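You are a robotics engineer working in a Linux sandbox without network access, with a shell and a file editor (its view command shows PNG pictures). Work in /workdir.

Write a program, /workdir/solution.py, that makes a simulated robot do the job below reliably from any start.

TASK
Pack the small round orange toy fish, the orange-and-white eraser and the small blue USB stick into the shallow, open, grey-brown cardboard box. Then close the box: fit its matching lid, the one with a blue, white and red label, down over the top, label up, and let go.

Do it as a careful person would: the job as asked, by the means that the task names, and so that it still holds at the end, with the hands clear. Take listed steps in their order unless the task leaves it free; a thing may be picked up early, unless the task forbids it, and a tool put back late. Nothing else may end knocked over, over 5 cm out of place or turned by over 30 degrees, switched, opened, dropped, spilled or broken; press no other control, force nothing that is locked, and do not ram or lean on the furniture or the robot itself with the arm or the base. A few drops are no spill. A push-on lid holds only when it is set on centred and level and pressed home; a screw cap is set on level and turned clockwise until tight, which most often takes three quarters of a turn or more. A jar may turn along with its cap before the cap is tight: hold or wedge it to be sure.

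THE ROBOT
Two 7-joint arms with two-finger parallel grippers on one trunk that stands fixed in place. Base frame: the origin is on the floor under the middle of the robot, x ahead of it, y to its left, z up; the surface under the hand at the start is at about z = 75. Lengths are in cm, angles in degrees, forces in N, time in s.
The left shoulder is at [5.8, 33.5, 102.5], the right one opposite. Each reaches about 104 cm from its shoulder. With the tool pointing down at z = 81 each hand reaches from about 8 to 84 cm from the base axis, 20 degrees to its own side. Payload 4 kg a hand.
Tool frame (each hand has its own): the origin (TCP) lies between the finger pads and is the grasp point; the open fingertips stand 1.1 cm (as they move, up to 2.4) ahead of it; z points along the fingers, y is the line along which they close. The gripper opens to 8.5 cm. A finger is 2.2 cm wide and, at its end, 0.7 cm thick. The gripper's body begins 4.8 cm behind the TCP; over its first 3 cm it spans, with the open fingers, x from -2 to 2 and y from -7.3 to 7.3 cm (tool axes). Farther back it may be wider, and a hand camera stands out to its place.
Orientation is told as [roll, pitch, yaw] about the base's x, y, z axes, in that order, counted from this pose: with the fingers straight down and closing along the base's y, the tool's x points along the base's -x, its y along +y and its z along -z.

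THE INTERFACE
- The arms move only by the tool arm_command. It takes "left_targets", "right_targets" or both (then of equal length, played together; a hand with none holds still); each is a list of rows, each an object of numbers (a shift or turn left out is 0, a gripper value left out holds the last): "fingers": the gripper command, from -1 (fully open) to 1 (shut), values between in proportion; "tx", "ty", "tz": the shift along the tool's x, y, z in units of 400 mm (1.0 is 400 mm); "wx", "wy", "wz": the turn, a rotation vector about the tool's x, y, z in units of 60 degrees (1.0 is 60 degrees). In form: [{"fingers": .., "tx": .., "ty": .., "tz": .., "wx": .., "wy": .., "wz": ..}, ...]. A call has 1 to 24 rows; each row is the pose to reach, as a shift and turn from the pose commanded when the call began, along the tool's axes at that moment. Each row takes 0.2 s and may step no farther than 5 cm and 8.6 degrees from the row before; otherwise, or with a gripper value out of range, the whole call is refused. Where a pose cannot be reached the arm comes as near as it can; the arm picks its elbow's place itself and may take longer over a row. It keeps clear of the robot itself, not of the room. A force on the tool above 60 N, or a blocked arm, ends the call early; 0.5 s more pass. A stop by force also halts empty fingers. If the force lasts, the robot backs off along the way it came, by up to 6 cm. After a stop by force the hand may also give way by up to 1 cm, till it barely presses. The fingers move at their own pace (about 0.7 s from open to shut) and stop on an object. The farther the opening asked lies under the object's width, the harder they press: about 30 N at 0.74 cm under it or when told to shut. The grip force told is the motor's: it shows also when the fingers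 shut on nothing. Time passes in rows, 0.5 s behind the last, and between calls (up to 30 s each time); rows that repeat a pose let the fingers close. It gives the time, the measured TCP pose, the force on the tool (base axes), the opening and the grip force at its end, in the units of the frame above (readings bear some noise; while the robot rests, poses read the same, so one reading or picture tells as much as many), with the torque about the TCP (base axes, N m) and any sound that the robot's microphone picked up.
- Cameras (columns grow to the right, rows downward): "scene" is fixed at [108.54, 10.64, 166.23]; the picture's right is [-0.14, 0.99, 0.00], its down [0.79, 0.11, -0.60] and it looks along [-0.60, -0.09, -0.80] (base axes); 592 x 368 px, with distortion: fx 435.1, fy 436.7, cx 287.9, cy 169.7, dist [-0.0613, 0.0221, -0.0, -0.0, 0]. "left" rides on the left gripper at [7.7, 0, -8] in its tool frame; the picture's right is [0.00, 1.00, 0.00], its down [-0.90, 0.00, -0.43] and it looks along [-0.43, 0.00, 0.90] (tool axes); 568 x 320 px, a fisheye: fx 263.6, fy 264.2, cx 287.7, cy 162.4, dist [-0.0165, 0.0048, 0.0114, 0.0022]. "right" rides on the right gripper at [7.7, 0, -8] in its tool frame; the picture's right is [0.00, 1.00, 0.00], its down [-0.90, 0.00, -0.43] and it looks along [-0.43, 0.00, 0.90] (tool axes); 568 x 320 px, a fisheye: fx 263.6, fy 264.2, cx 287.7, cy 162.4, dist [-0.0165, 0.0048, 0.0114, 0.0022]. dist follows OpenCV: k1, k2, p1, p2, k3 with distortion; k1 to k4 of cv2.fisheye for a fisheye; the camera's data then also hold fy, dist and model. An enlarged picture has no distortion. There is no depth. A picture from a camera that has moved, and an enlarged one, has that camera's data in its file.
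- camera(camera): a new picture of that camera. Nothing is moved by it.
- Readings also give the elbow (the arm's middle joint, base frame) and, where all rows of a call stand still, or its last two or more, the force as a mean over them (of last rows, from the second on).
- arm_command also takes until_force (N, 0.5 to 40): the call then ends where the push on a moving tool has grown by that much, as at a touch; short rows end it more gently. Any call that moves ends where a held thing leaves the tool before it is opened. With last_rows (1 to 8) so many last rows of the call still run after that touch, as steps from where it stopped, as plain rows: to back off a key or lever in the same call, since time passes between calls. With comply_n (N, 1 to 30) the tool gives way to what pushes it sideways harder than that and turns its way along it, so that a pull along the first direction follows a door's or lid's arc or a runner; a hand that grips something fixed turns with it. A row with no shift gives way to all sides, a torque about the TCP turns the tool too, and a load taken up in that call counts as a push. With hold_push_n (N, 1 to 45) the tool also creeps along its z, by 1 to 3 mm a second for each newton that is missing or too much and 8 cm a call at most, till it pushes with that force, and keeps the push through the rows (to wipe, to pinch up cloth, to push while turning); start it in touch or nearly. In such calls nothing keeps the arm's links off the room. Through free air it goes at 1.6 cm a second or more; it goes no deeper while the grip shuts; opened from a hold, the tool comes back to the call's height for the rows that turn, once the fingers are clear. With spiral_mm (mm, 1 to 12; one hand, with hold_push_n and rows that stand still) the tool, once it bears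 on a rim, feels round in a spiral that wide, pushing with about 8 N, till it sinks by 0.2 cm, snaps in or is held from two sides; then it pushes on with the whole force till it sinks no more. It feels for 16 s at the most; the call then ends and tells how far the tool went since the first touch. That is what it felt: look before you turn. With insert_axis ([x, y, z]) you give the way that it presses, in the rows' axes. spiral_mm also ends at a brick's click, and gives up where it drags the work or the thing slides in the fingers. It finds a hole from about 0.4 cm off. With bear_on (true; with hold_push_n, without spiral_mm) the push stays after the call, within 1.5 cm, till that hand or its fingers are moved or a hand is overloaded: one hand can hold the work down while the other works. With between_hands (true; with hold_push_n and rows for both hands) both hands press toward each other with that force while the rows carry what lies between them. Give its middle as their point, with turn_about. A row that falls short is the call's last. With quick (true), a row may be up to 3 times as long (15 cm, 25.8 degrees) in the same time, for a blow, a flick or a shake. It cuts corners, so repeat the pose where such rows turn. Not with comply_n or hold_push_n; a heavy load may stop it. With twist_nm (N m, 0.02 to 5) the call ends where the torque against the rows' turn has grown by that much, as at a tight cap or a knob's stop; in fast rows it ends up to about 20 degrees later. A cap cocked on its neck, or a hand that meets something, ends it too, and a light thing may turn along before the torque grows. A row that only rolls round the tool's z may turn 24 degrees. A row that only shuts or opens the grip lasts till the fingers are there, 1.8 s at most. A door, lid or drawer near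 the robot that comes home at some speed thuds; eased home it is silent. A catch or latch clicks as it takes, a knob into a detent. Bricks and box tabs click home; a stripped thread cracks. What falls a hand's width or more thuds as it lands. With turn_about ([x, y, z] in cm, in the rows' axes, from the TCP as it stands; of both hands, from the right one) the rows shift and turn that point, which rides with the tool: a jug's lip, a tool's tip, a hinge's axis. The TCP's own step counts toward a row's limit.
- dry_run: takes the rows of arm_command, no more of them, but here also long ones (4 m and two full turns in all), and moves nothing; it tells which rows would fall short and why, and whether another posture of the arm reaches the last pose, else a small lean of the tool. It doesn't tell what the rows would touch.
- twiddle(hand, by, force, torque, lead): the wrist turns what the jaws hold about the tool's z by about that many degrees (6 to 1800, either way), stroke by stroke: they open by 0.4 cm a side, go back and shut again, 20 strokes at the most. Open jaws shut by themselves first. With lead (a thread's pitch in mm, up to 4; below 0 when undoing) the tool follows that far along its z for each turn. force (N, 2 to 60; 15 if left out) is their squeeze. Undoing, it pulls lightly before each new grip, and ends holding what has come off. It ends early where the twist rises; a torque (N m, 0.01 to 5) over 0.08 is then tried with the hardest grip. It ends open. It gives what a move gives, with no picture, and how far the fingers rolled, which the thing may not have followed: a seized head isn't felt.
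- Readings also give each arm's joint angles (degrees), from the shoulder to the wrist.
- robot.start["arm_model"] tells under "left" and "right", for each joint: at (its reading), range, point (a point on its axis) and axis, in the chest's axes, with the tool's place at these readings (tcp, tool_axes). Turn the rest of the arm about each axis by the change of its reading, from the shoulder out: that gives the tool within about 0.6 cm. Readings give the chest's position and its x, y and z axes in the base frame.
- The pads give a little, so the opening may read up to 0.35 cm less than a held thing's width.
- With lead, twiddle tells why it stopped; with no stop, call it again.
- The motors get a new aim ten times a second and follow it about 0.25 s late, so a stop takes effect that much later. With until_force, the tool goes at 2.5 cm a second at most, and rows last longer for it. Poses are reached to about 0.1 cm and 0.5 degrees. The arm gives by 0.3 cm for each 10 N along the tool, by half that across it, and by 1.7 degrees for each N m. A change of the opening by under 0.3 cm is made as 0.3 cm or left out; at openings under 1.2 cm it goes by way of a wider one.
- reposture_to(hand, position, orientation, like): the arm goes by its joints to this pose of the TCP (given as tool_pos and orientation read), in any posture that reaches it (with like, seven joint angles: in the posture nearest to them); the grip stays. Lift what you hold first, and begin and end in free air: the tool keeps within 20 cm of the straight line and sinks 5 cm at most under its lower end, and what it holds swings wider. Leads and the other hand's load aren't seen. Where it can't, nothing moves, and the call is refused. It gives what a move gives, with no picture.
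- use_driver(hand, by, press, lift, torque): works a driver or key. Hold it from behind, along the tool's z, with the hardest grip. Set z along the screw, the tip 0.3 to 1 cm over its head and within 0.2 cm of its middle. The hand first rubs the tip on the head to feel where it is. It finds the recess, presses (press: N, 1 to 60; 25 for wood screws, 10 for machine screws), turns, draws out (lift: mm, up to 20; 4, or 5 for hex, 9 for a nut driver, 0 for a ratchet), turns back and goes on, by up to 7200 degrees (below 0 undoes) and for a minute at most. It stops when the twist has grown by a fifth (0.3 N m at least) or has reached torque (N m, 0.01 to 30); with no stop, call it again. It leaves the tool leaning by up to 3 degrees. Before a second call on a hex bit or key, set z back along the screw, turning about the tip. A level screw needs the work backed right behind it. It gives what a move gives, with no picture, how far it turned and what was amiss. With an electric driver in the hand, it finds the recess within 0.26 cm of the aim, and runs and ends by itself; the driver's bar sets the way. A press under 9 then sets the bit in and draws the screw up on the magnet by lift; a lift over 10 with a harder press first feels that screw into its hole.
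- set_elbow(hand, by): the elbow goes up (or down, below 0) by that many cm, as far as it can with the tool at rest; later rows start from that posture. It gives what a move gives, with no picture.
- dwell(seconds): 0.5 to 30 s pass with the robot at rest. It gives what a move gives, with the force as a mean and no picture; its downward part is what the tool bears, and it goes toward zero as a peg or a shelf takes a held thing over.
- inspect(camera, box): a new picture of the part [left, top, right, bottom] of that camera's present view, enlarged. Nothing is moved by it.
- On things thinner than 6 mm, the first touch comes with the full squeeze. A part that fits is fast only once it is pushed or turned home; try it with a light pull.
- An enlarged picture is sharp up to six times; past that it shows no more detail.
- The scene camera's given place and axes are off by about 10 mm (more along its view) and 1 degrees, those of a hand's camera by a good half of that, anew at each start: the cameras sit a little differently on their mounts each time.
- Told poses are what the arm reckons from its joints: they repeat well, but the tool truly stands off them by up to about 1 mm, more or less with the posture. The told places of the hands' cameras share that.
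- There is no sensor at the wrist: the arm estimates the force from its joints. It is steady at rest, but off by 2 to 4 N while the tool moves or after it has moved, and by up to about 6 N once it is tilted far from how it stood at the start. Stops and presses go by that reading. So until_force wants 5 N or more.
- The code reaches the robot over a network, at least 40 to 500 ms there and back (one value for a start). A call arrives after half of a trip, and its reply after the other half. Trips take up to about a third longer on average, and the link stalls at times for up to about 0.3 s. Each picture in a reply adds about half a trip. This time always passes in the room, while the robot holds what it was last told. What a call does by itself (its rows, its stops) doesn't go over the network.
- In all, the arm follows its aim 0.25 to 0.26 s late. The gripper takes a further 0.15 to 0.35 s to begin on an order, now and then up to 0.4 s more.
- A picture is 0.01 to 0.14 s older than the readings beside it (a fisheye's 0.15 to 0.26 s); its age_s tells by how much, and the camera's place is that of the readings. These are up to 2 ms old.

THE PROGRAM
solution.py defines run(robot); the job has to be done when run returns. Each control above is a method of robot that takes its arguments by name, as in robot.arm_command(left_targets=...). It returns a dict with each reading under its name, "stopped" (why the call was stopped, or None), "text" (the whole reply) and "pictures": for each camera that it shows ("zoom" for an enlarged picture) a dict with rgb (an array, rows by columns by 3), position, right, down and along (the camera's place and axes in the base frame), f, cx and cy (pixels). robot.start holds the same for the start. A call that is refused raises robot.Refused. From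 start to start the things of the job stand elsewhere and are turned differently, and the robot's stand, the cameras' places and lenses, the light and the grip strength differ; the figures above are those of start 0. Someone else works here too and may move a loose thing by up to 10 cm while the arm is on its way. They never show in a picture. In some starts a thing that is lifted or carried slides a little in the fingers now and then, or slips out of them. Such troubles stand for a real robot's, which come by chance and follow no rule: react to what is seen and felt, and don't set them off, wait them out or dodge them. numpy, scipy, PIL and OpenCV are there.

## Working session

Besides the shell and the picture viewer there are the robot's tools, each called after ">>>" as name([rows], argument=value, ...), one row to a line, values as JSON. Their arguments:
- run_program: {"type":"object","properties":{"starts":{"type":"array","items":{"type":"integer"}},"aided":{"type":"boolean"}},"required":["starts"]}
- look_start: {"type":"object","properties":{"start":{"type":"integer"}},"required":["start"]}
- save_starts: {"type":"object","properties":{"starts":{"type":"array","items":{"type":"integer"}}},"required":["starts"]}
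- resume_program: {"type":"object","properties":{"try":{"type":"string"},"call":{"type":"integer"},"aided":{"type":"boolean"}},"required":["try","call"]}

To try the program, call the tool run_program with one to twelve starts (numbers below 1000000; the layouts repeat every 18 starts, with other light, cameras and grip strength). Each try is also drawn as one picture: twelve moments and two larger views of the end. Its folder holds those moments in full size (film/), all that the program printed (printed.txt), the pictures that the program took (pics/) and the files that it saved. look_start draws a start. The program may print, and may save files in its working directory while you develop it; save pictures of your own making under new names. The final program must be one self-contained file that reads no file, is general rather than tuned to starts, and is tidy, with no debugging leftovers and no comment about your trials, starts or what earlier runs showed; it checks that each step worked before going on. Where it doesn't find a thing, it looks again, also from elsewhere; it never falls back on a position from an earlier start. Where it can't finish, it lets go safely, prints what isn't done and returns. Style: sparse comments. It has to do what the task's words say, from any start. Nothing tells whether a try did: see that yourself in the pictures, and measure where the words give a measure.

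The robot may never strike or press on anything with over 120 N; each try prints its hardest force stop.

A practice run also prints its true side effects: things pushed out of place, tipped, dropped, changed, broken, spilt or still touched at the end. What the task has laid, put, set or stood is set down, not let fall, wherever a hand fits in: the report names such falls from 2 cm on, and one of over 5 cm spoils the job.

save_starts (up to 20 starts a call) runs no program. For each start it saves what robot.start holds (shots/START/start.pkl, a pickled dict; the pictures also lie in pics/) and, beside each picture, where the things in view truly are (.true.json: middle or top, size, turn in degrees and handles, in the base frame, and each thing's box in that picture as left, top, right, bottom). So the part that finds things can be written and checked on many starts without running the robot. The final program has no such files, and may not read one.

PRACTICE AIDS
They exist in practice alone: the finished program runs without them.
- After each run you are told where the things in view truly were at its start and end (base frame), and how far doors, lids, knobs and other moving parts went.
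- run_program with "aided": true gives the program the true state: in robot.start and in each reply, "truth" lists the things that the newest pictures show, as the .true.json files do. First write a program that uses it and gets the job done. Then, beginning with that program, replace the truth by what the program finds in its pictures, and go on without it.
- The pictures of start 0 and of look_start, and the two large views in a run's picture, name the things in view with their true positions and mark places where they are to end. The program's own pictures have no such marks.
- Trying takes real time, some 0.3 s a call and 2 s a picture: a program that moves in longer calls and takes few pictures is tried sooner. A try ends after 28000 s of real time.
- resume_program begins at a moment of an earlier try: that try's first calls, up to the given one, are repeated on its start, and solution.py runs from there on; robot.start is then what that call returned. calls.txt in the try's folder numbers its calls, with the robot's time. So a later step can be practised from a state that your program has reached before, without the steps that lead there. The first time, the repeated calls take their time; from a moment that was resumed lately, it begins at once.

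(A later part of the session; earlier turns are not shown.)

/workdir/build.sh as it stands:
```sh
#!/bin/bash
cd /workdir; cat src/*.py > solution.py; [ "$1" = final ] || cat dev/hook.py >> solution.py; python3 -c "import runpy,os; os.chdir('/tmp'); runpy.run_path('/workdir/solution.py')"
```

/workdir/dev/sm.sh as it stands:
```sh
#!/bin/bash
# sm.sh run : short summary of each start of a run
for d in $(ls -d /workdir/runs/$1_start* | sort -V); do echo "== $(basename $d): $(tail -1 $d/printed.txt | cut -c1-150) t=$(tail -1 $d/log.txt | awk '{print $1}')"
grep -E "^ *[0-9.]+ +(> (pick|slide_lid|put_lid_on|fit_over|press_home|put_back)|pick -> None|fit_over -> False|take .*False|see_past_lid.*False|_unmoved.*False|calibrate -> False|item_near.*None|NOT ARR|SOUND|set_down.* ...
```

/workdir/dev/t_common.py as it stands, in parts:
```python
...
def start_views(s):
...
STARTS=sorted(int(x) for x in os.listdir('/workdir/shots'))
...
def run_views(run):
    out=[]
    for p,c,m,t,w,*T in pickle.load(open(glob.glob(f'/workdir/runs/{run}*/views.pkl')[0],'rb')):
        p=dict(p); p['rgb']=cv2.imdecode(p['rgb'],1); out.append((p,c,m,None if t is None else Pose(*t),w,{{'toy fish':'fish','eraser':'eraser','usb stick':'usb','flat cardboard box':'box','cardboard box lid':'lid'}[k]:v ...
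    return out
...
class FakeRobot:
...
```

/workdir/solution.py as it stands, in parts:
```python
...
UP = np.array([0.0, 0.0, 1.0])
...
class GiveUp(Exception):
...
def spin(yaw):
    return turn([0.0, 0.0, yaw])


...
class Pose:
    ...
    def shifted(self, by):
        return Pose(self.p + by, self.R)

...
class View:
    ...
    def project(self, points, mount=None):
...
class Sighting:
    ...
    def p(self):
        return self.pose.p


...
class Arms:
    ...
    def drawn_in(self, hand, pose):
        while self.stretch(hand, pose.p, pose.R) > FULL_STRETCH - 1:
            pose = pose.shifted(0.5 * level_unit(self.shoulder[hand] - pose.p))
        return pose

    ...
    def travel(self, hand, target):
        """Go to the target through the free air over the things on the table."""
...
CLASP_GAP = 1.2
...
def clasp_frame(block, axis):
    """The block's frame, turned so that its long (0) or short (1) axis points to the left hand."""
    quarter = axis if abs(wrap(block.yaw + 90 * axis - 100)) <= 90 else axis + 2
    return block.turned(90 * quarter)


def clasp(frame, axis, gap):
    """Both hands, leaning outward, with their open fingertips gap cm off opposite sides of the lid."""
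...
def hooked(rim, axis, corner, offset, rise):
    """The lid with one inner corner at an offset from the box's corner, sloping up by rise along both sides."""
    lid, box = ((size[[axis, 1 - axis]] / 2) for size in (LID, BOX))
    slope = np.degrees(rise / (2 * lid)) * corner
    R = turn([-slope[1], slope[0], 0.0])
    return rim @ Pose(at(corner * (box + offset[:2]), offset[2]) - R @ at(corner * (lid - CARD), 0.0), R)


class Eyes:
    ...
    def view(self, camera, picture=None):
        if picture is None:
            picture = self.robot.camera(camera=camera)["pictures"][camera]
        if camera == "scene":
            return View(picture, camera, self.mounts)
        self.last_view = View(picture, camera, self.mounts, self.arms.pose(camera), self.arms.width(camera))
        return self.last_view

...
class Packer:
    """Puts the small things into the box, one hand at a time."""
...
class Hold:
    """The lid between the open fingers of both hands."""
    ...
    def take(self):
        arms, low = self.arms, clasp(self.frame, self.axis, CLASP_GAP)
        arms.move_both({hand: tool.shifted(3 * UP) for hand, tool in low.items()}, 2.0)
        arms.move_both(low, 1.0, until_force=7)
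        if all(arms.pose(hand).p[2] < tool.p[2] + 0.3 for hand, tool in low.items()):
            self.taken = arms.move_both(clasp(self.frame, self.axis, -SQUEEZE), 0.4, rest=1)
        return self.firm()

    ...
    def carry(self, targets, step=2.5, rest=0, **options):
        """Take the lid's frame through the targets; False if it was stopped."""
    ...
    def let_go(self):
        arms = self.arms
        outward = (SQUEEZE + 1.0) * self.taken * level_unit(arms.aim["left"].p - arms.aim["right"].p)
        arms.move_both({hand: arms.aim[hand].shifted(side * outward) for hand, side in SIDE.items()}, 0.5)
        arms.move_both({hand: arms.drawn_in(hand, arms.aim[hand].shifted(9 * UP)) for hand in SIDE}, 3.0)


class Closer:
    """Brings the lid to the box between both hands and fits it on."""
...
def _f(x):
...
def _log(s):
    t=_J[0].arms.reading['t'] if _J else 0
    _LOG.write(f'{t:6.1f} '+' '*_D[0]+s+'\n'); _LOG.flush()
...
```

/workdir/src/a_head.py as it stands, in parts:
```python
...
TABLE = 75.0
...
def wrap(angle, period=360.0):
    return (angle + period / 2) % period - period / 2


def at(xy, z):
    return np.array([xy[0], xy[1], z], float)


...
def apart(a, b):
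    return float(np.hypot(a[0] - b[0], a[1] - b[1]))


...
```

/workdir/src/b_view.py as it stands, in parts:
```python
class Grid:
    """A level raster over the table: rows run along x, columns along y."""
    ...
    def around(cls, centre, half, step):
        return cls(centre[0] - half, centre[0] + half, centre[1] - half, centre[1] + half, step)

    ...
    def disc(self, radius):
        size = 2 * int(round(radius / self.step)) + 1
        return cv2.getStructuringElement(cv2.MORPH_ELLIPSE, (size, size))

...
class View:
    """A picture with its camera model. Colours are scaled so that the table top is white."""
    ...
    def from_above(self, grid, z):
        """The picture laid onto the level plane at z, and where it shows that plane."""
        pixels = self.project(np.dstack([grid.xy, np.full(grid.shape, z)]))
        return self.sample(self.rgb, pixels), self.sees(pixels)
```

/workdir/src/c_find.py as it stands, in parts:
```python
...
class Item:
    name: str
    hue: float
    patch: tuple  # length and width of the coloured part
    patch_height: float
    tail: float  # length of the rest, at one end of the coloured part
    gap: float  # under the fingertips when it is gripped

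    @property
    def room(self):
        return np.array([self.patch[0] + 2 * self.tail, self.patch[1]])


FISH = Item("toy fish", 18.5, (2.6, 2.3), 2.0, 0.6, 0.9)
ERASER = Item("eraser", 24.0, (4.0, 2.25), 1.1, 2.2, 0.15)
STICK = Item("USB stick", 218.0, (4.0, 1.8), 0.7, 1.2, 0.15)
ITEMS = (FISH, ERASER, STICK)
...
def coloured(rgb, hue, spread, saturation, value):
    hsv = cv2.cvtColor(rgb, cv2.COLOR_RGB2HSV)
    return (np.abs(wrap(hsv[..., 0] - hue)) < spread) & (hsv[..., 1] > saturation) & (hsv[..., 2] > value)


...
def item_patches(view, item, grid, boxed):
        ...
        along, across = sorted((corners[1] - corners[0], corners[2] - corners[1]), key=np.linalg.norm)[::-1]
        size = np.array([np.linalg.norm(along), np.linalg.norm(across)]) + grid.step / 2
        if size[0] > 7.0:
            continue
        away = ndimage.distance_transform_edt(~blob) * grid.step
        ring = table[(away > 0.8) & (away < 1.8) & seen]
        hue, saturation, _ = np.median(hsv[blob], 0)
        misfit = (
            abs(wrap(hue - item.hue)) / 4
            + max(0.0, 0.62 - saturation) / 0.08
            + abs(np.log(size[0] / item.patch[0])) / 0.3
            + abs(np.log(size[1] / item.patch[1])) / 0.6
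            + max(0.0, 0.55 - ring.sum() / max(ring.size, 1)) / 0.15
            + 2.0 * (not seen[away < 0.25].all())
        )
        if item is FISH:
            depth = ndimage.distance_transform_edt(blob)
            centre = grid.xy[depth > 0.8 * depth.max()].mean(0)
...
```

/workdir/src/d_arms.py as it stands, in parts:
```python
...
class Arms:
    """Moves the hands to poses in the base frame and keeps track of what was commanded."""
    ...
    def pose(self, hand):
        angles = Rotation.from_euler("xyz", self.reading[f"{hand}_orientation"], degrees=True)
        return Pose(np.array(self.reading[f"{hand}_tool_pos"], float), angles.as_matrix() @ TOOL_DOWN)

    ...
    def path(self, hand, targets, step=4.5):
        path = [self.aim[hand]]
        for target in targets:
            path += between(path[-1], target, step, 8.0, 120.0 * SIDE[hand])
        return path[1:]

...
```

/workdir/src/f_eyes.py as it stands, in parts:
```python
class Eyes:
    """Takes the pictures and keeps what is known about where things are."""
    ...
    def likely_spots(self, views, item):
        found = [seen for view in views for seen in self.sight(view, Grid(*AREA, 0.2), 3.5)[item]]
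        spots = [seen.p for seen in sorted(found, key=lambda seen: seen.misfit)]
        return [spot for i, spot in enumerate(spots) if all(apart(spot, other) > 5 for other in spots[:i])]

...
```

View /workdir/view/m.png

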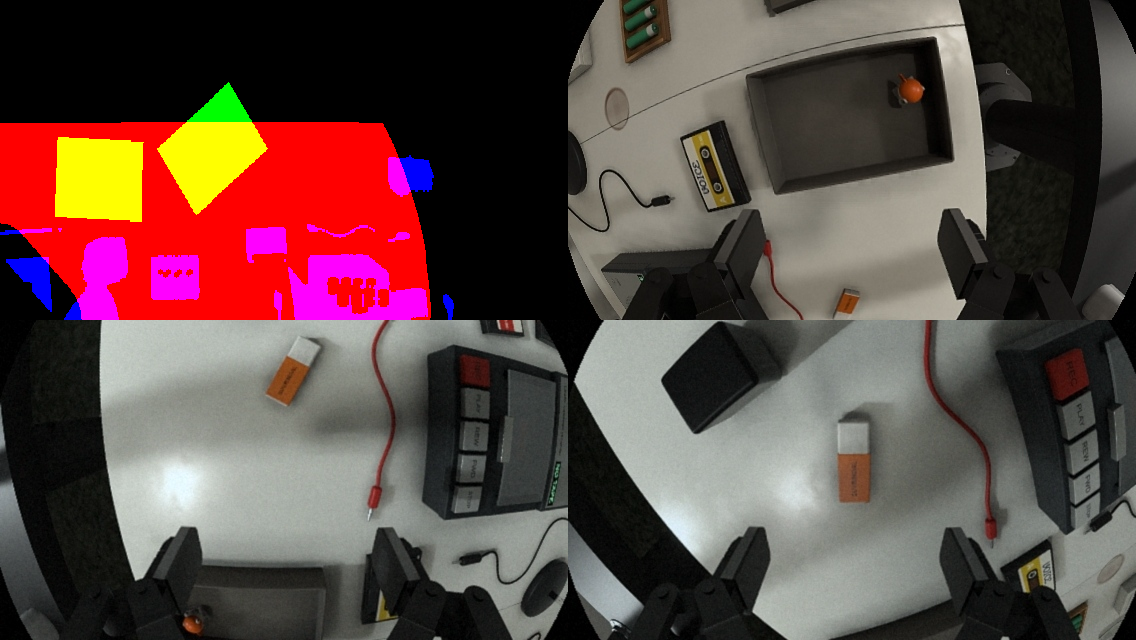

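```bash
cd /workdir && cat > dev/exp1.py <<'E'

def _fit(self, rim):
    corner = np.where(rim.R[0, :2] < 0, 1, -1); eyes=self.eyes; k=[0]
    def poses(*steps): return [hooked(rim, self.axis, corner, step[:3], step[3]) for step in np.array(steps)]
    sc=eyes.view('scene'); c=sc.project(rim.p[None])[0]
    def shot(tag):
        r=eyes.robot.inspect(camera='scene',box=[int(c[0]-50),int(c[1]-30),int(c[0]+50),int(c[1]+45)])
        cv2.imwrite(f'z{k[0]}_{tag}.png',r['pictures']['zoom']['rgb'][...,::-1]); k[0]+=1
        _log('SHOT '+tag+' '+str([(t['name'][-3:],t['centre'],t['yaw'],t['tilt'],t['foot_top_z']) for t in r['truth'] if 'cardboard' in t['name']])+' plan '+_f(self.frame))
    self.carry(poses((0.55, 0.55, 0.9, 1.15)), 2.0); shot('above')
    self.carry(poses((0.55, 0.55, -0.75, 1.15)), 0.4, until_force=6); shot('hooked')
    nudges = [(-0.3, 0.55), (-0.3, -0.3), (-0.45, -0.3), (-0.45, -0.45)]
    self.carry(poses(*[(x, y, -0.75, 1.15) for x, y in nudges for _ in range(2)]), 0.3); shot('nudged')
    self.carry(poses((-0.75, -0.75, -0.75, 0.5)), 0.2); shot('half')
    self.carry(poses((-0.75, -0.75, -0.8, 0)), 0.2); shot('level')
    self.carry(poses((-0.7, -0.7, -1.5, 0)), 0.2); shot('down')
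    self.let_go(); shot('free')
    raise SystemExit
Hold.fit_over=_fit
_pk=Packer.pack
def _pack(s,item): s.eyes.packed[item]=None
if NOPACK: Packer.pack=_pack
E
./build.sh; (echo; echo NOPACK=False; cat dev/exp1.py | sed 's/raise SystemExit/raise GiveUp("exp")/') >> solution.py
```

```text
(no output)
```

>>> run_program(starts=[0], aided=true)

```text
start 0: the program ran to its end; ended at 208 s after 111 calls; force stops 0; side effects: none; picture: runs/012_start0/film.png
truly, at the start (base frame, cm): toy fish middle [60.3, 0.2, 76.5], turned -140.0 degrees; flat cardboard box middle [46.8, 3.4, 76.9], turned 107.0 degrees; eraser middle [60.9, 8.7, 75.6], turned 120.0 degrees; usb stick middle [72.1, 38.3, 75.4], turned -70.0 degrees; cardboard box lid middle [49.2, -36.7, 75.9], turned 107.0 degrees; spare power adapter middle [57.0, 28.0, 77.6], turned -90.0 degrees; patch lead plug middle [69.7, 29.8, 75.5], turned -171.0 degrees; recorder record key middle [75.5, 18.4, 80.6], slid to -0.0 (shut 0.0, open 0.3); patch lead middle [69.3, 17.9, 75.3]; recorder play key middle [75.5, 15.7, 80.6], slid to -0.0 (shut 0.0, open 0.3); recorder rewind key middle [75.5, 13.0, 80.6], slid to -0.0 (shut 0.0, open 0.3); recorder forward key middle [75.5, 10.3, 80.6], slid to -0.0 (shut 0.0, open 0.3); recorder stop key middle [75.5, 7.6, 80.6], slid to -0.0 (shut 0.0, open 0.3); patch lead plug middle [68.1, 5.7, 75.5], turned -11.0 degrees; recorder lid middle [82.7, 13.0, 80.8], turned to -0.0 degrees (shut 0.0, open 95.0); cassette middle [84.0, 29.5, 75.6], turned -82.0 degrees
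truly, at the end (base frame, cm): flat cardboard box middle [47.6, 2.9, 76.9], turned 106.0 degrees; usb stick middle [46.4, -0.7, 75.8], turned -47.0 degrees; cardboard box lid middle [47.6, 2.8, 78.1], turned 106.0 degrees; studio headphones middle [48.2, 74.5, 79.2], turned -66.0 degrees; spare power adapter middle [57.0, 28.0, 77.6], turned -90.0 degrees
truly, parts that move: recorder record key slides from 0 (shut) to 3 (open) mm: -0 at the start, -0 to -0 on the way, -0 at the end; recorder play key slides from 0 (shut) to 3 (open) mm: -0 at the start, -0 to -0 on the way, -0 at the end; recorder rewind key slides from 0 (shut) to 3 (open) mm: -0 at the start, -0 to -0 on the way, -0 at the end; recorder forward key slides from 0 (shut) to 3 (open) mm: -0 at the start, -0 to -0 on the way, -0 at the end; recorder stop key slides from 0 (shut) to 3 (open) mm: -0 at the start, -0 to -0 on the way, -0 at the end; recorder lid turns from 0 (shut) to 95 (open) degrees: -0 at the start, -0 to -0 on the way, -0 at the end; tape head slides from 0 (shut) to 3 (open) mm: -0 at the start, -0 to -0 on the way, -0 at the end; notebook cover turns from 0 (shut) to 178 (open) degrees: -0 at the start, -0 to -0 on the way, -0 at the end
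Stopped: exp
Not done: the box is not closed.
```

```bash
cd /workdir && grep -A40 'see_past_lid' runs/012_start0/log.txt | grep -E 'SHOT|two call' | sed 's/  */ /g' | cut -c1-230 | head -20; grep -B4 see_past_lid runs/012_start0/log.txt| cut -c1-200; python3 - <<'E'
import cv2,glob,numpy as np
f=sorted(glob.glob('/workdir/runs/012_start0/z*.png')); ims=[cv2.imread(x) for x in f]; print(f,ims[0].shape)
ims=[((i/255.)**0.6*255).astype(np.uint8) for i in ims]
ims=ims[1:5]
cv2.imwrite('/workdir/view/m.png',np.vstack([np.hstack(ims[:2]),np.hstack(ims[2:4])]))
E
```

```text
 173.3 two call 91: L[42.73, 14.11, 81.62] F[-0.2, 7.9, -2.0] R[48.81, -6.46, 83.05] F[1.8, -6.0, -0.2]
 176.2 SHOT above [('box', [46.6, 3.6, 76.9], 106.0, 0, [75.0, 78.8]), ('lid', [45.9, 3.8, 81.7], 106.0, 6, [79.6, 83.8])] plan <[45.95 3.86 80.81] y106.2 t6.1>
 176.2 two call 93: L[42.69, 14.17, 80.01] F[-0.3, 7.4, 0.9] R[48.73, -6.42, 81.4] F[2.8, -6.7, 0.6]
 178.3 SHOT hooked [('box', [46.6, 3.6, 76.9], 106.0, 0, [75.0, 78.8]), ('lid', [45.9, 3.9, 80.0], 106.0, 6, [77.9, 82.2])] plan <[45.95 3.86 79.16] y106.2 t6.1>
 178.3 two call 95: L[43.92, 13.49, 79.98] F[-1.9, 6.5, -1.0] R[49.97, -7.09, 81.41] F[3.3, -6.1, -0.4]
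 181.8 SHOT nudged [('box', [47.2, 3.1, 76.9], 106.0, 0, [75.0, 78.8]), ('lid', [47.1, 3.2, 80.0], 106.0, 6, [77.9, 82.2])] plan <[47.19 3.18 79.16] y106.2 t6.1>
 181.8 two call 97: L[44.43, 13.25, 79.71] F[-2.0, 7.8, -0.2] R[50.51, -7.36, 80.57] F[1.6, -5.9, 3.5]
 183.7 SHOT half [('box', [47.6, 2.9, 76.9], 106.0, 0, [75.0, 78.8]), ('lid', [47.6, 3.0, 79.5], 106.0, 3, [77.9, 81.1])] plan <[47.61 2.96 78.53] y106.3 t2.7>
 183.7 two call 99: L[44.5, 13.24, 79.49] F[-3.5, 8.5, -0.6] R[50.66, -7.32, 79.88] F[0.9, -7.0, 5.2]
 185.4 SHOT level [('box', [47.6, 2.9, 76.9], 106.0, 0, [75.0, 78.8]), ('lid', [47.7, 3.0, 79.3], 106.0, 3, [77.8, 80.7])] plan <[47.62 2.96 78. ] y106.3 t0.0>
 185.4 two call 101: L[44.47, 13.26, 78.83] F[-0.8, 7.1, 0.3] R[50.48, -7.27, 79.05] F[2.4, -6.2, 0.7]
 187.2 SHOT down [('box', [47.6, 2.9, 76.9], 106.0, 0, [75.0, 78.8]), ('lid', [47.6, 3.0, 78.9], 106.0, 5, [77.2, 80.7])] plan <[47.56 2.99 77.3 ] y106.3 t0.0>
 187.2 two call 103: L[44.18, 14.35, 78.92] F[0.4, 0.1, -0.1] R[50.8, -8.37, 78.91] F[0.8, 2.1, -1.1]
 189.1 two call 104: L[44.07, 14.32, 87.95] F[1.2, 0.3, -1.2] R[50.77, -8.42, 87.92] F[0.5, 0.6, -0.2]
 190.5 SHOT free [('box', [47.6, 2.9, 76.9], 106.0, 0, [75.0, 78.8]), ('lid', [47.6, 2.8, 78.1], 106.0, 0, [77.2, 79.1])] plan <[47.56 2.99 77.3 ] y106.3 t0.0>
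 190.5 two call 106: L[45.46, -25.25, 90.84] F[0.7, 0.1, -0.9] R[52.6, -47.94, 90.68] F[0.9, 1.4, -0.3]
 195.2 two call 107: L[45.53, -25.26, 85.6] F[1.4, -1.4, 0.9] R[52.59, -47.89, 85.46] F[0.6, 0.6, 0.8]
 197.9 two call 108: L[45.1, -23.75, 85.69] F[0.8, -0.1, -0.3] R[53.07, -49.38, 85.48] F[-1.3, 2.2, -0.1]
 199.4 two call 109: L[45.01, -23.77, 94.63] F[0.0, -0.9, -0.6] R[53.12, -49.37, 94.53] F[-0.4, 1.3, -0.9]
 168.8   two call 87: L[50.23, 15.77, 81.83] F[-2.5, 4.8, -0.9] R[56.35, -4.83, 82.1] F[3.8, -5.4, -0.3]
 173.3    TRUTH lid ([53.4, 5.5, 81.3], 106.0, 1)
 173.3    fit_block [[vleft31 vright32] <[53.3   5.52 80.2 ] y106.4 t0.0> LID HELD] -> Fit(<[53.37  5.56 80.43] y106.2 t1.0> sh[0.72 0.69] sl0.014  good)
 173.3    fit_block [[vleft31 vright32] <[46.58  3.54 75.  ] y106.4 t0.0> BOX KNOWN] -> Fit(<[46.5   3.57 75.  ] y106.3 t0.0> sh[0.53 0.73] sl0.048  good)
 173.3   see_past_lid [ ] -> True
['/workdir/runs/012_start0/z0_above.png', '/workdir/runs/012_start0/z1_hooked.png', '/workdir/runs/012_start0/z2_nudged.png', '/workdir/runs/012_start0/z3_half.png', '/workdir/runs/012_start0/z4_level.png', '/workdir/runs/012_start0/z5_down.png', '/workdir/runs/012_start0/z6_free.png'] (373, 592, 3)
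```

View /workdir/view/m.png

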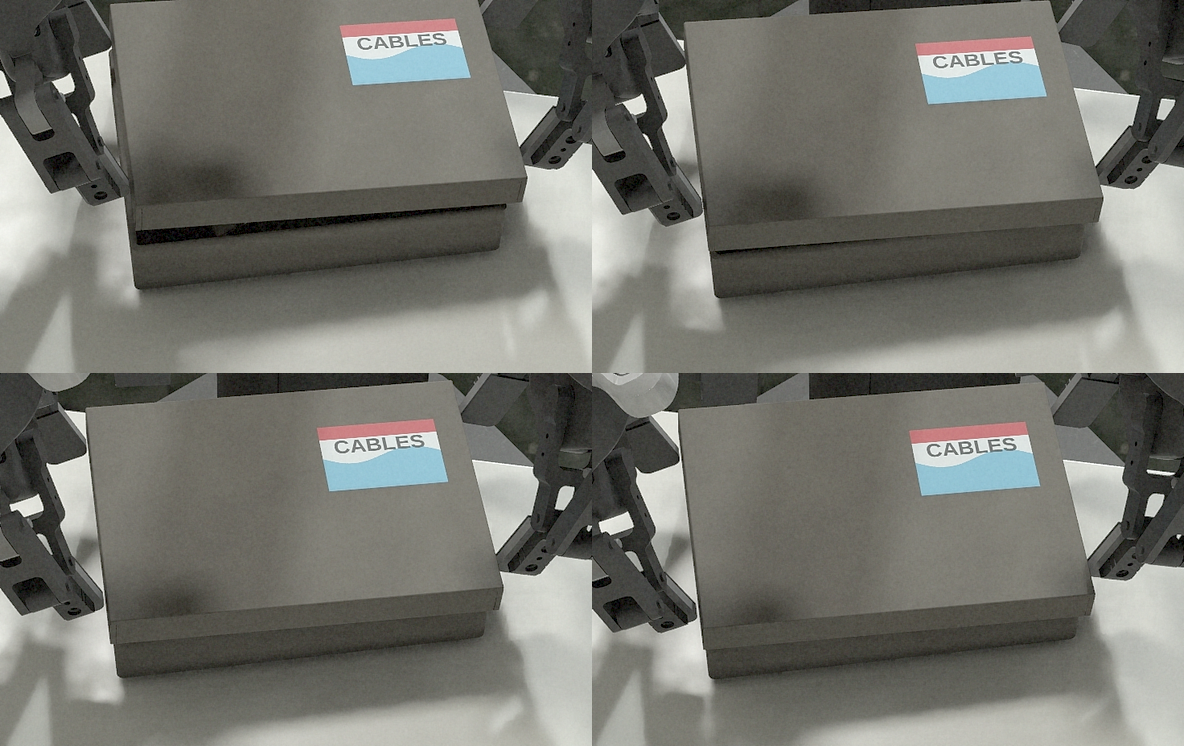

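```bash
cd /workdir && cat > dev/exp2.py <<'E'

def _press(self):
    arms,eyes=self.arms,self.eyes; axis=0
    hover = clasp(clasp_frame(eyes.lid, axis).shifted(9 * UP), axis, CLASP_GAP)
    for hand in ("right","left"): arms.travel(hand, arms.drawn_in(hand, hover[hand]))
    eyes.lid=Pose(eyes.lid.p,spin(eyes.lid.yaw))
    hold=Hold(arms,eyes,axis); hold.take(); hold.carry([hold.frame.shifted(0.5*UP)],0.3); f=hold.frame
    for ax in (0,1):
        res={1:[],-1:[]}
        for k in range(12):
            s=1 if k%2 else -1; d=np.zeros(3); d[ax]=s*(0.5+0.037*k)
            hold.carry([Pose(f(d),f.R)],0.2)
            r=eyes.robot.camera(camera='scene'); T={t['name'][-3:]:np.array(t['centre']) for t in r['truth'] if 'cardboard' in t['name']}
            res[s].append(((T['lid']-T['box'])@f.R)[ax])
        print(ax,{s:(np.round(v,2),np.mean(v).round(3)) for s,v in res.items()},T)
        hold.carry([f],0.2)
    hold.carry([f.shifted(-0.5*UP)],0.2); hold.let_go(); raise GiveUp('exp')
Closer.press_home=_press
def _pack(s,item): s.eyes.packed[item]=None
Packer.pack=_pack
E
./build.sh; cat dev/exp2.py >> solution.py; python3 - <<'E'
import cv2,numpy as np
i=cv2.imread('/workdir/runs/012_start0/z1_hooked.png'); j=cv2.imread('/workdir/runs/012_start0/z6_free.png')
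g=lambda a:cv2.resize(((a/255.)**0.6*400-60).clip(0,255).astype(np.uint8),None,fx=5,fy=5,interpolation=cv2.INTER_CUBIC)
cv2.imwrite('/workdir/view/m.png',np.hstack([g(i[180:260,110:180]),g(i[160:240,480:550]),g(j[235:315,70:140])]))
E
```

```text
(no output)
```

>>> run_program(starts=[0], aided=true)

```text
start 0: the program ran to its end; ended at 197 s after 114 calls; force stops 0; side effects: none; picture: runs/013_start0/film.png
truly, at the start (base frame, cm): toy fish middle [60.3, 0.2, 76.5], turned -140.0 degrees; flat cardboard box middle [46.8, 3.4, 76.9], turned 107.0 degrees; eraser middle [60.9, 8.7, 75.6], turned 120.0 degrees; usb stick middle [72.1, 38.3, 75.4], turned -70.0 degrees; cardboard box lid middle [49.2, -36.7, 75.9], turned 107.0 degrees; spare power adapter middle [57.0, 28.0, 77.6], turned -90.0 degrees; patch lead plug middle [69.7, 29.8, 75.5], turned -171.0 degrees; recorder record key middle [75.5, 18.4, 80.6], slid to -0.0 (shut 0.0, open 0.3); patch lead middle [69.3, 17.9, 75.3]; recorder play key middle [75.5, 15.7, 80.6], slid to -0.0 (shut 0.0, open 0.3); recorder rewind key middle [75.5, 13.0, 80.6], slid to -0.0 (shut 0.0, open 0.3); recorder forward key middle [75.5, 10.3, 80.6], slid to -0.0 (shut 0.0, open 0.3); recorder stop key middle [75.5, 7.6, 80.6], slid to -0.0 (shut 0.0, open 0.3); patch lead plug middle [68.1, 5.7, 75.5], turned -11.0 degrees; recorder lid middle [82.7, 13.0, 80.8], turned to -0.0 degrees (shut 0.0, open 95.0); cassette middle [84.0, 29.5, 75.6], turned -82.0 degrees
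truly, at the end (base frame, cm): toy fish middle [60.3, 0.2, 76.5], turned -140.0 degrees; flat cardboard box middle [47.8, 2.7, 76.9], turned 107.0 degrees; eraser middle [60.9, 8.7, 75.6], turned 120.0 degrees; usb stick middle [72.1, 38.3, 75.4], turned -70.0 degrees; cardboard box lid middle [47.8, 2.7, 78.1], turned 107.0 degrees; studio headphones middle [48.2, 74.5, 79.2], turned -66.0 degrees; spare power adapter middle [57.0, 28.0, 77.6], turned -90.0 degrees
truly, parts that move: recorder record key slides from 0 (shut) to 3 (open) mm: -0 at the start, -0 to -0 on the way, -0 at the end; recorder play key slides from 0 (shut) to 3 (open) mm: -0 at the start, -0 to -0 on the way, -0 at the end; recorder rewind key slides from 0 (shut) to 3 (open) mm: -0 at the start, -0 to -0 on the way, -0 at the end; recorder forward key slides from 0 (shut) to 3 (open) mm: -0 at the start, -0 to -0 on the way, -0 at the end; recorder stop key slides from 0 (shut) to 3 (open) mm: -0 at the start, -0 to -0 on the way, -0 at the end; recorder lid turns from 0 (shut) to 95 (open) degrees: -0 at the start, -0 to -0 on the way, -0 at the end; tape head slides from 0 (shut) to 3 (open) mm: -0 at the start, -0 to -0 on the way, -0 at the end; notebook cover turns from 0 (shut) to 178 (open) degrees: -0 at the start, -0 to -0 on the way, -0 at the end
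0 {1: (array([0.1 , 0.1 , 0.1 , 0.13, 0.13, 0.13]), np.float64(0.11)), -1: (array([-0.03, -0.03, -0.13, -0.13, -0.19, -0.07]), np.float64(-0.094))} {'box': array([47.7,  3.4, 76.9]), 'lid': array([47.6,  3.5, 78.5])}
1 {1: (array([0.13, 0.03, 0.13, 0.13, 0.13, 0.1 ]), np.float64(0.104)), -1: (array([-0.07, -0.1 , -0.19, -0.1 , -0.1 , -0.19]), np.float64(-0.122))} {'box': array([47.1,  2.4, 76.9]), 'lid': array([47. ,  2.4, 78.6])}
Stopped: exp
Not done: the box is not closed.
```

```bash
cd /workdir && dev/sm.sh 013; ls runs/012_start0/pics | grep -i zoom | head -4; cat > dev/t10.py <<'E'
from t_common import *
fs=sorted(glob.glob('/workdir/runs/012_start0/pics/*zoom*.json'))
for f in fs:
    j=json.load(open(f)); im=cv2.imread(f[:-5]+'.png').astype(np.float32).mean(2)
    R=np.column_stack([j[k] for k in('right','down','along')]); P=np.array(j['position'])
    def back(px,z):
        d=np.column_stack([(px[:,0]-j['cx'])/j['f'],(px[:,1]-j['cy'])/j.get('fy',j['f']),np.ones(len(px))])@R.T
        return P+d*((z-P[2])/d[:,2])[:,None]
    g=ndimage.gaussian_filter(np.log(im+5),(0.8,2),order=(1,0)); pts=[]
    for x in range(160,470,5):
        y=np.argmax(g[230:330,x])+230; a,b,c=g[y-1:y+2,x]; pts.append((x,y+0.5*(a-c)/(a-2*b+c)))
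    w=back(np.array(pts),75); k=np.polyfit(w[:,1]-w[:,1].mean(),w[:,0],1)
    print(f[-22:],'yaw %.2f'%(90-np.degrees(np.arctan(k[0]))),'x %.2f'%k[1],'rms %.3f'%np.std(np.polyval(k,w[:,1]-w[:,1].mean())-w[:,0]))
E
cd dev; python3 t10.py
```

```text
== 013_start0: Not done: the box is not closed. t=187.9
65:put_lid_on 0]; 87:fit_over ; 
116_zoom.json
116_zoom.png
118_zoom.json
118_zoom.png
rt0/pics/116_zoom.json yaw 91.22 x 49.81 rms 0.654
rt0/pics/118_zoom.json yaw 91.15 x 49.78 rms 0.648
rt0/pics/120_zoom.json yaw 93.09 x 50.45 rms 0.706
rt0/pics/122_zoom.json yaw 104.63 x 51.64 rms 0.421
rt0/pics/125_zoom.json yaw 103.58 x 51.68 rms 0.518
rt0/pics/127_zoom.json yaw 104.77 x 51.72 rms 0.385
rt0/pics/130_zoom.json yaw 106.00 x 51.76 rms 0.051
```

View /workdir/view/m.png

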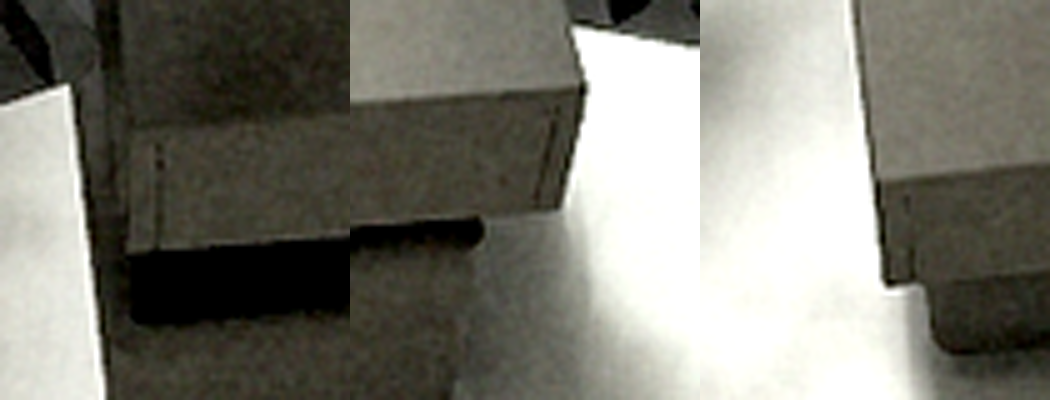

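```bash
cd /workdir/dev; sed -i 's/np.log(im+5)/im/; s/range(160,470,5)/range(150,400,4)/' t10.py; python3 t10.py
```

```text
rt0/pics/116_zoom.json yaw 86.54 x 50.00 rms 0.800
rt0/pics/118_zoom.json yaw 75.10 x 50.85 rms 1.498
rt0/pics/120_zoom.json yaw 94.70 x 51.47 rms 1.083
rt0/pics/122_zoom.json yaw 95.65 x 51.82 rms 0.930
rt0/pics/125_zoom.json yaw 87.91 x 52.08 rms 0.964
rt0/pics/127_zoom.json yaw 84.67 x 52.59 rms 1.011
rt0/pics/130_zoom.json yaw 88.98 x 53.50 rms 0.668
```

```bash
cd /workdir/dev; cat > t10.py <<'E'
from t_common import *
fs=sorted(glob.glob('/workdir/runs/012_start0/pics/*zoom*.json'))
T=[(46.6,3.6),(46.6,3.6),(47.2,3.1)]+[(47.6,2.9)]*4
for f,t in zip(fs,T):
    j=json.load(open(f)); im=cv2.imread(f[:-5]+'.png').astype(np.float32).mean(2)
    R=np.column_stack([j[k] for k in('right','down','along')]); P=np.array(j['position'])
    def proj(w):
        l=(w-P)@R; return np.stack([l[...,1]/l[...,2]*j.get('fy',j['f'])+j['cy'],l[...,0]/l[...,2]*j['f']+j['cx']])
    g=ndimage.gaussian_filter(np.log(im+5),(0.9,0.9),order=(1,0)); best=[]
    s=np.linspace(-7.5,7.5,120)
    for yaw in np.arange(103,109,0.03):
        for d in np.arange(3.6,5.2,0.01):
            w=at(t,75)+s[:,None]*spin(yaw)[:,0]-d*spin(yaw)[:,1]
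            best.append((ndimage.map_coordinates(g,proj(w),order=1).mean(),yaw,d))
    print(f[-13:],np.round(max(best),3))
E
python3 t10.py
```

```text
116_zoom.json [  0.2  105.7    4.56]
118_zoom.json [  0.19 105.67   4.56]
120_zoom.json [  0.18 105.73   4.53]
122_zoom.json [  0.17 105.82   4.53]
125_zoom.json [  0.16 105.76   4.61]
127_zoom.json [  0.16 105.85   4.61]
130_zoom.json [  0.13 105.88   4.6 ]
```

```bash
cd /workdir && cat > dev/t11.py <<'E'
from t_common import *
import itertools
rows={}
for run in sorted(glob.glob('/workdir/runs/01[01]_start*')):
  for p,c,m,t,w,T in run_views(os.path.basename(run)):
    if c=='scene' or t is None or w<8 or t.p[2]>97: continue
    v=View(p,c,m,t,w)
    for k,it in (('fish',FISH),('eraser',ERASER)):
        if k not in T or T[k][0][2]>77.5: continue
        P=np.array(T[k][0]); 
        if apart(P,v.pose().p)>14: continue
        g=Grid.around(P,5,0.1); rgb,seen=v.from_above(g,TABLE+it.patch_height)
        if not seen[15:-15,15:-15].all(): continue
        hsv=cv2.cvtColor(rgb,cv2.COLOR_RGB2HSV); mk=coloured(rgb,21,14,0.48,0.14)
        mk=cv2.morphologyEx(mk.astype(np.uint8),cv2.MORPH_CLOSE,g.disc(0.25)); lab,n=ndimage.label(ndimage.binary_fill_holes(mk))
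        if not n: continue
        b=lab==np.argmax(np.bincount(lab.ravel())[1:])+1
        if b.sum()<120: continue
        (_,_),sz,_=cv2.minAreaRect(g.xy[b].astype(np.float32)); sz=np.sort(sz)[::-1]+0.05
        rows.setdefault(k,[]).append([*np.median(hsv[b],0),*sz,sz[0]/sz[1],b.sum()*0.01/sz.prod()])
for k,r in rows.items(): print(k,len(r)); print(np.percentile(r,[0,10,50,90,100],axis=0))
E
cd dev; python3 t11.py
```

```text
fish 49
[[18.29  0.8   0.52  2.25  2.15  1.    0.68]
 [18.92  0.81  0.65  2.39  2.25  1.02  0.71]
 [19.46  0.83  0.74  2.66  2.47  1.08  0.74]
 [19.8   0.85  0.9   3.04  2.63  1.21  0.79]
 [19.92  0.87  1.04  3.33  2.74  1.33  0.85]]
eraser 55
[[18.13  0.58  0.72  3.65  2.23  1.35  0.89]
 [20.86  0.68  0.72  3.75  2.28  1.39  0.91]
 [23.71  0.79  0.92  3.83  2.4   1.57  0.95]
 [24.38  0.82  1.02  4.08  2.85  1.67  0.96]
 [25.22  0.86  1.14  4.24  2.96  1.68  1.  ]]
```

View /workdir/shots/4/pics/000_scene.png

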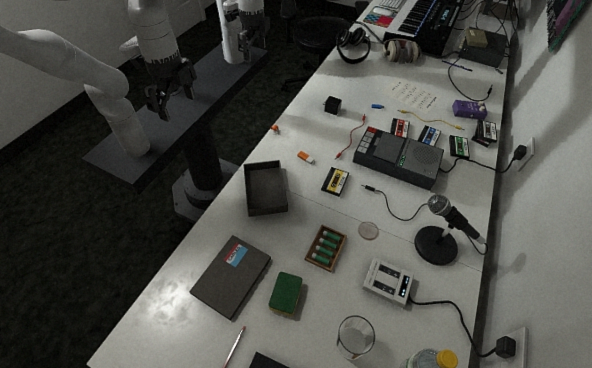

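```bash
cd /workdir && cat > dev/t12.py <<'E'
from t_common import *
bad=0
for s in STARTS:
    V,T=start_views(s); r=FakeRobot(s); e=Eyes(r,Arms(r)); out=[]
    for it,n in zip(ITEMS,('toy fish','eraser','usb stick')):
        sp=e.likely_spots(list(V.values()),it)
        if n not in T: continue
        k=[i for i,p in enumerate(sp) if apart(p,T[n]['centre'])<5]
        if k[:1]!=[0]: out.append((n,k,len(sp)))
    if out: print(s,out)
E
cd dev; python3 t12.py > /tmp/before.txt; cd ..; python3 - <<'E'
def sub(p,*pairs):
    s=open(p).read()
    for a,b in zip(pairs[::2],pairs[1::2]):
        assert a in s,(p,a); s=s.replace(a,b)
    open(p,'w').write(s)
sub('src/c_find.py',
"    patch_height: float\n","    fill: float  # how much of that rectangle it covers\n    patch_height: float\n",
'18.5, (2.6, 2.3), 2.0','19.0, (2.6, 2.3), 0.76, 2.0','24.0, (4.0, 2.25), 1.1','23.0, (3.9, 2.3), 0.92, 1.1','(4.0, 1.8), 0.7,','(4.0, 1.8), 0.9, 0.7,',
"abs(wrap(hue - item.hue)) / 4\n","abs(wrap(hue - item.hue)) / 5\n            + abs(blob.sum() * grid.step**2 / size.prod() - item.fill) / 0.2\n")
E
cd dev; python3 t12.py > /tmp/after.txt; paste /tmp/before.txt; echo; cat /tmp/after.txt
```

```text
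9 [('toy fish', [1], 2), ('usb stick', [1], 2)]
50 [('usb stick', [], 1)]

50 [('usb stick', [], 1)]
```

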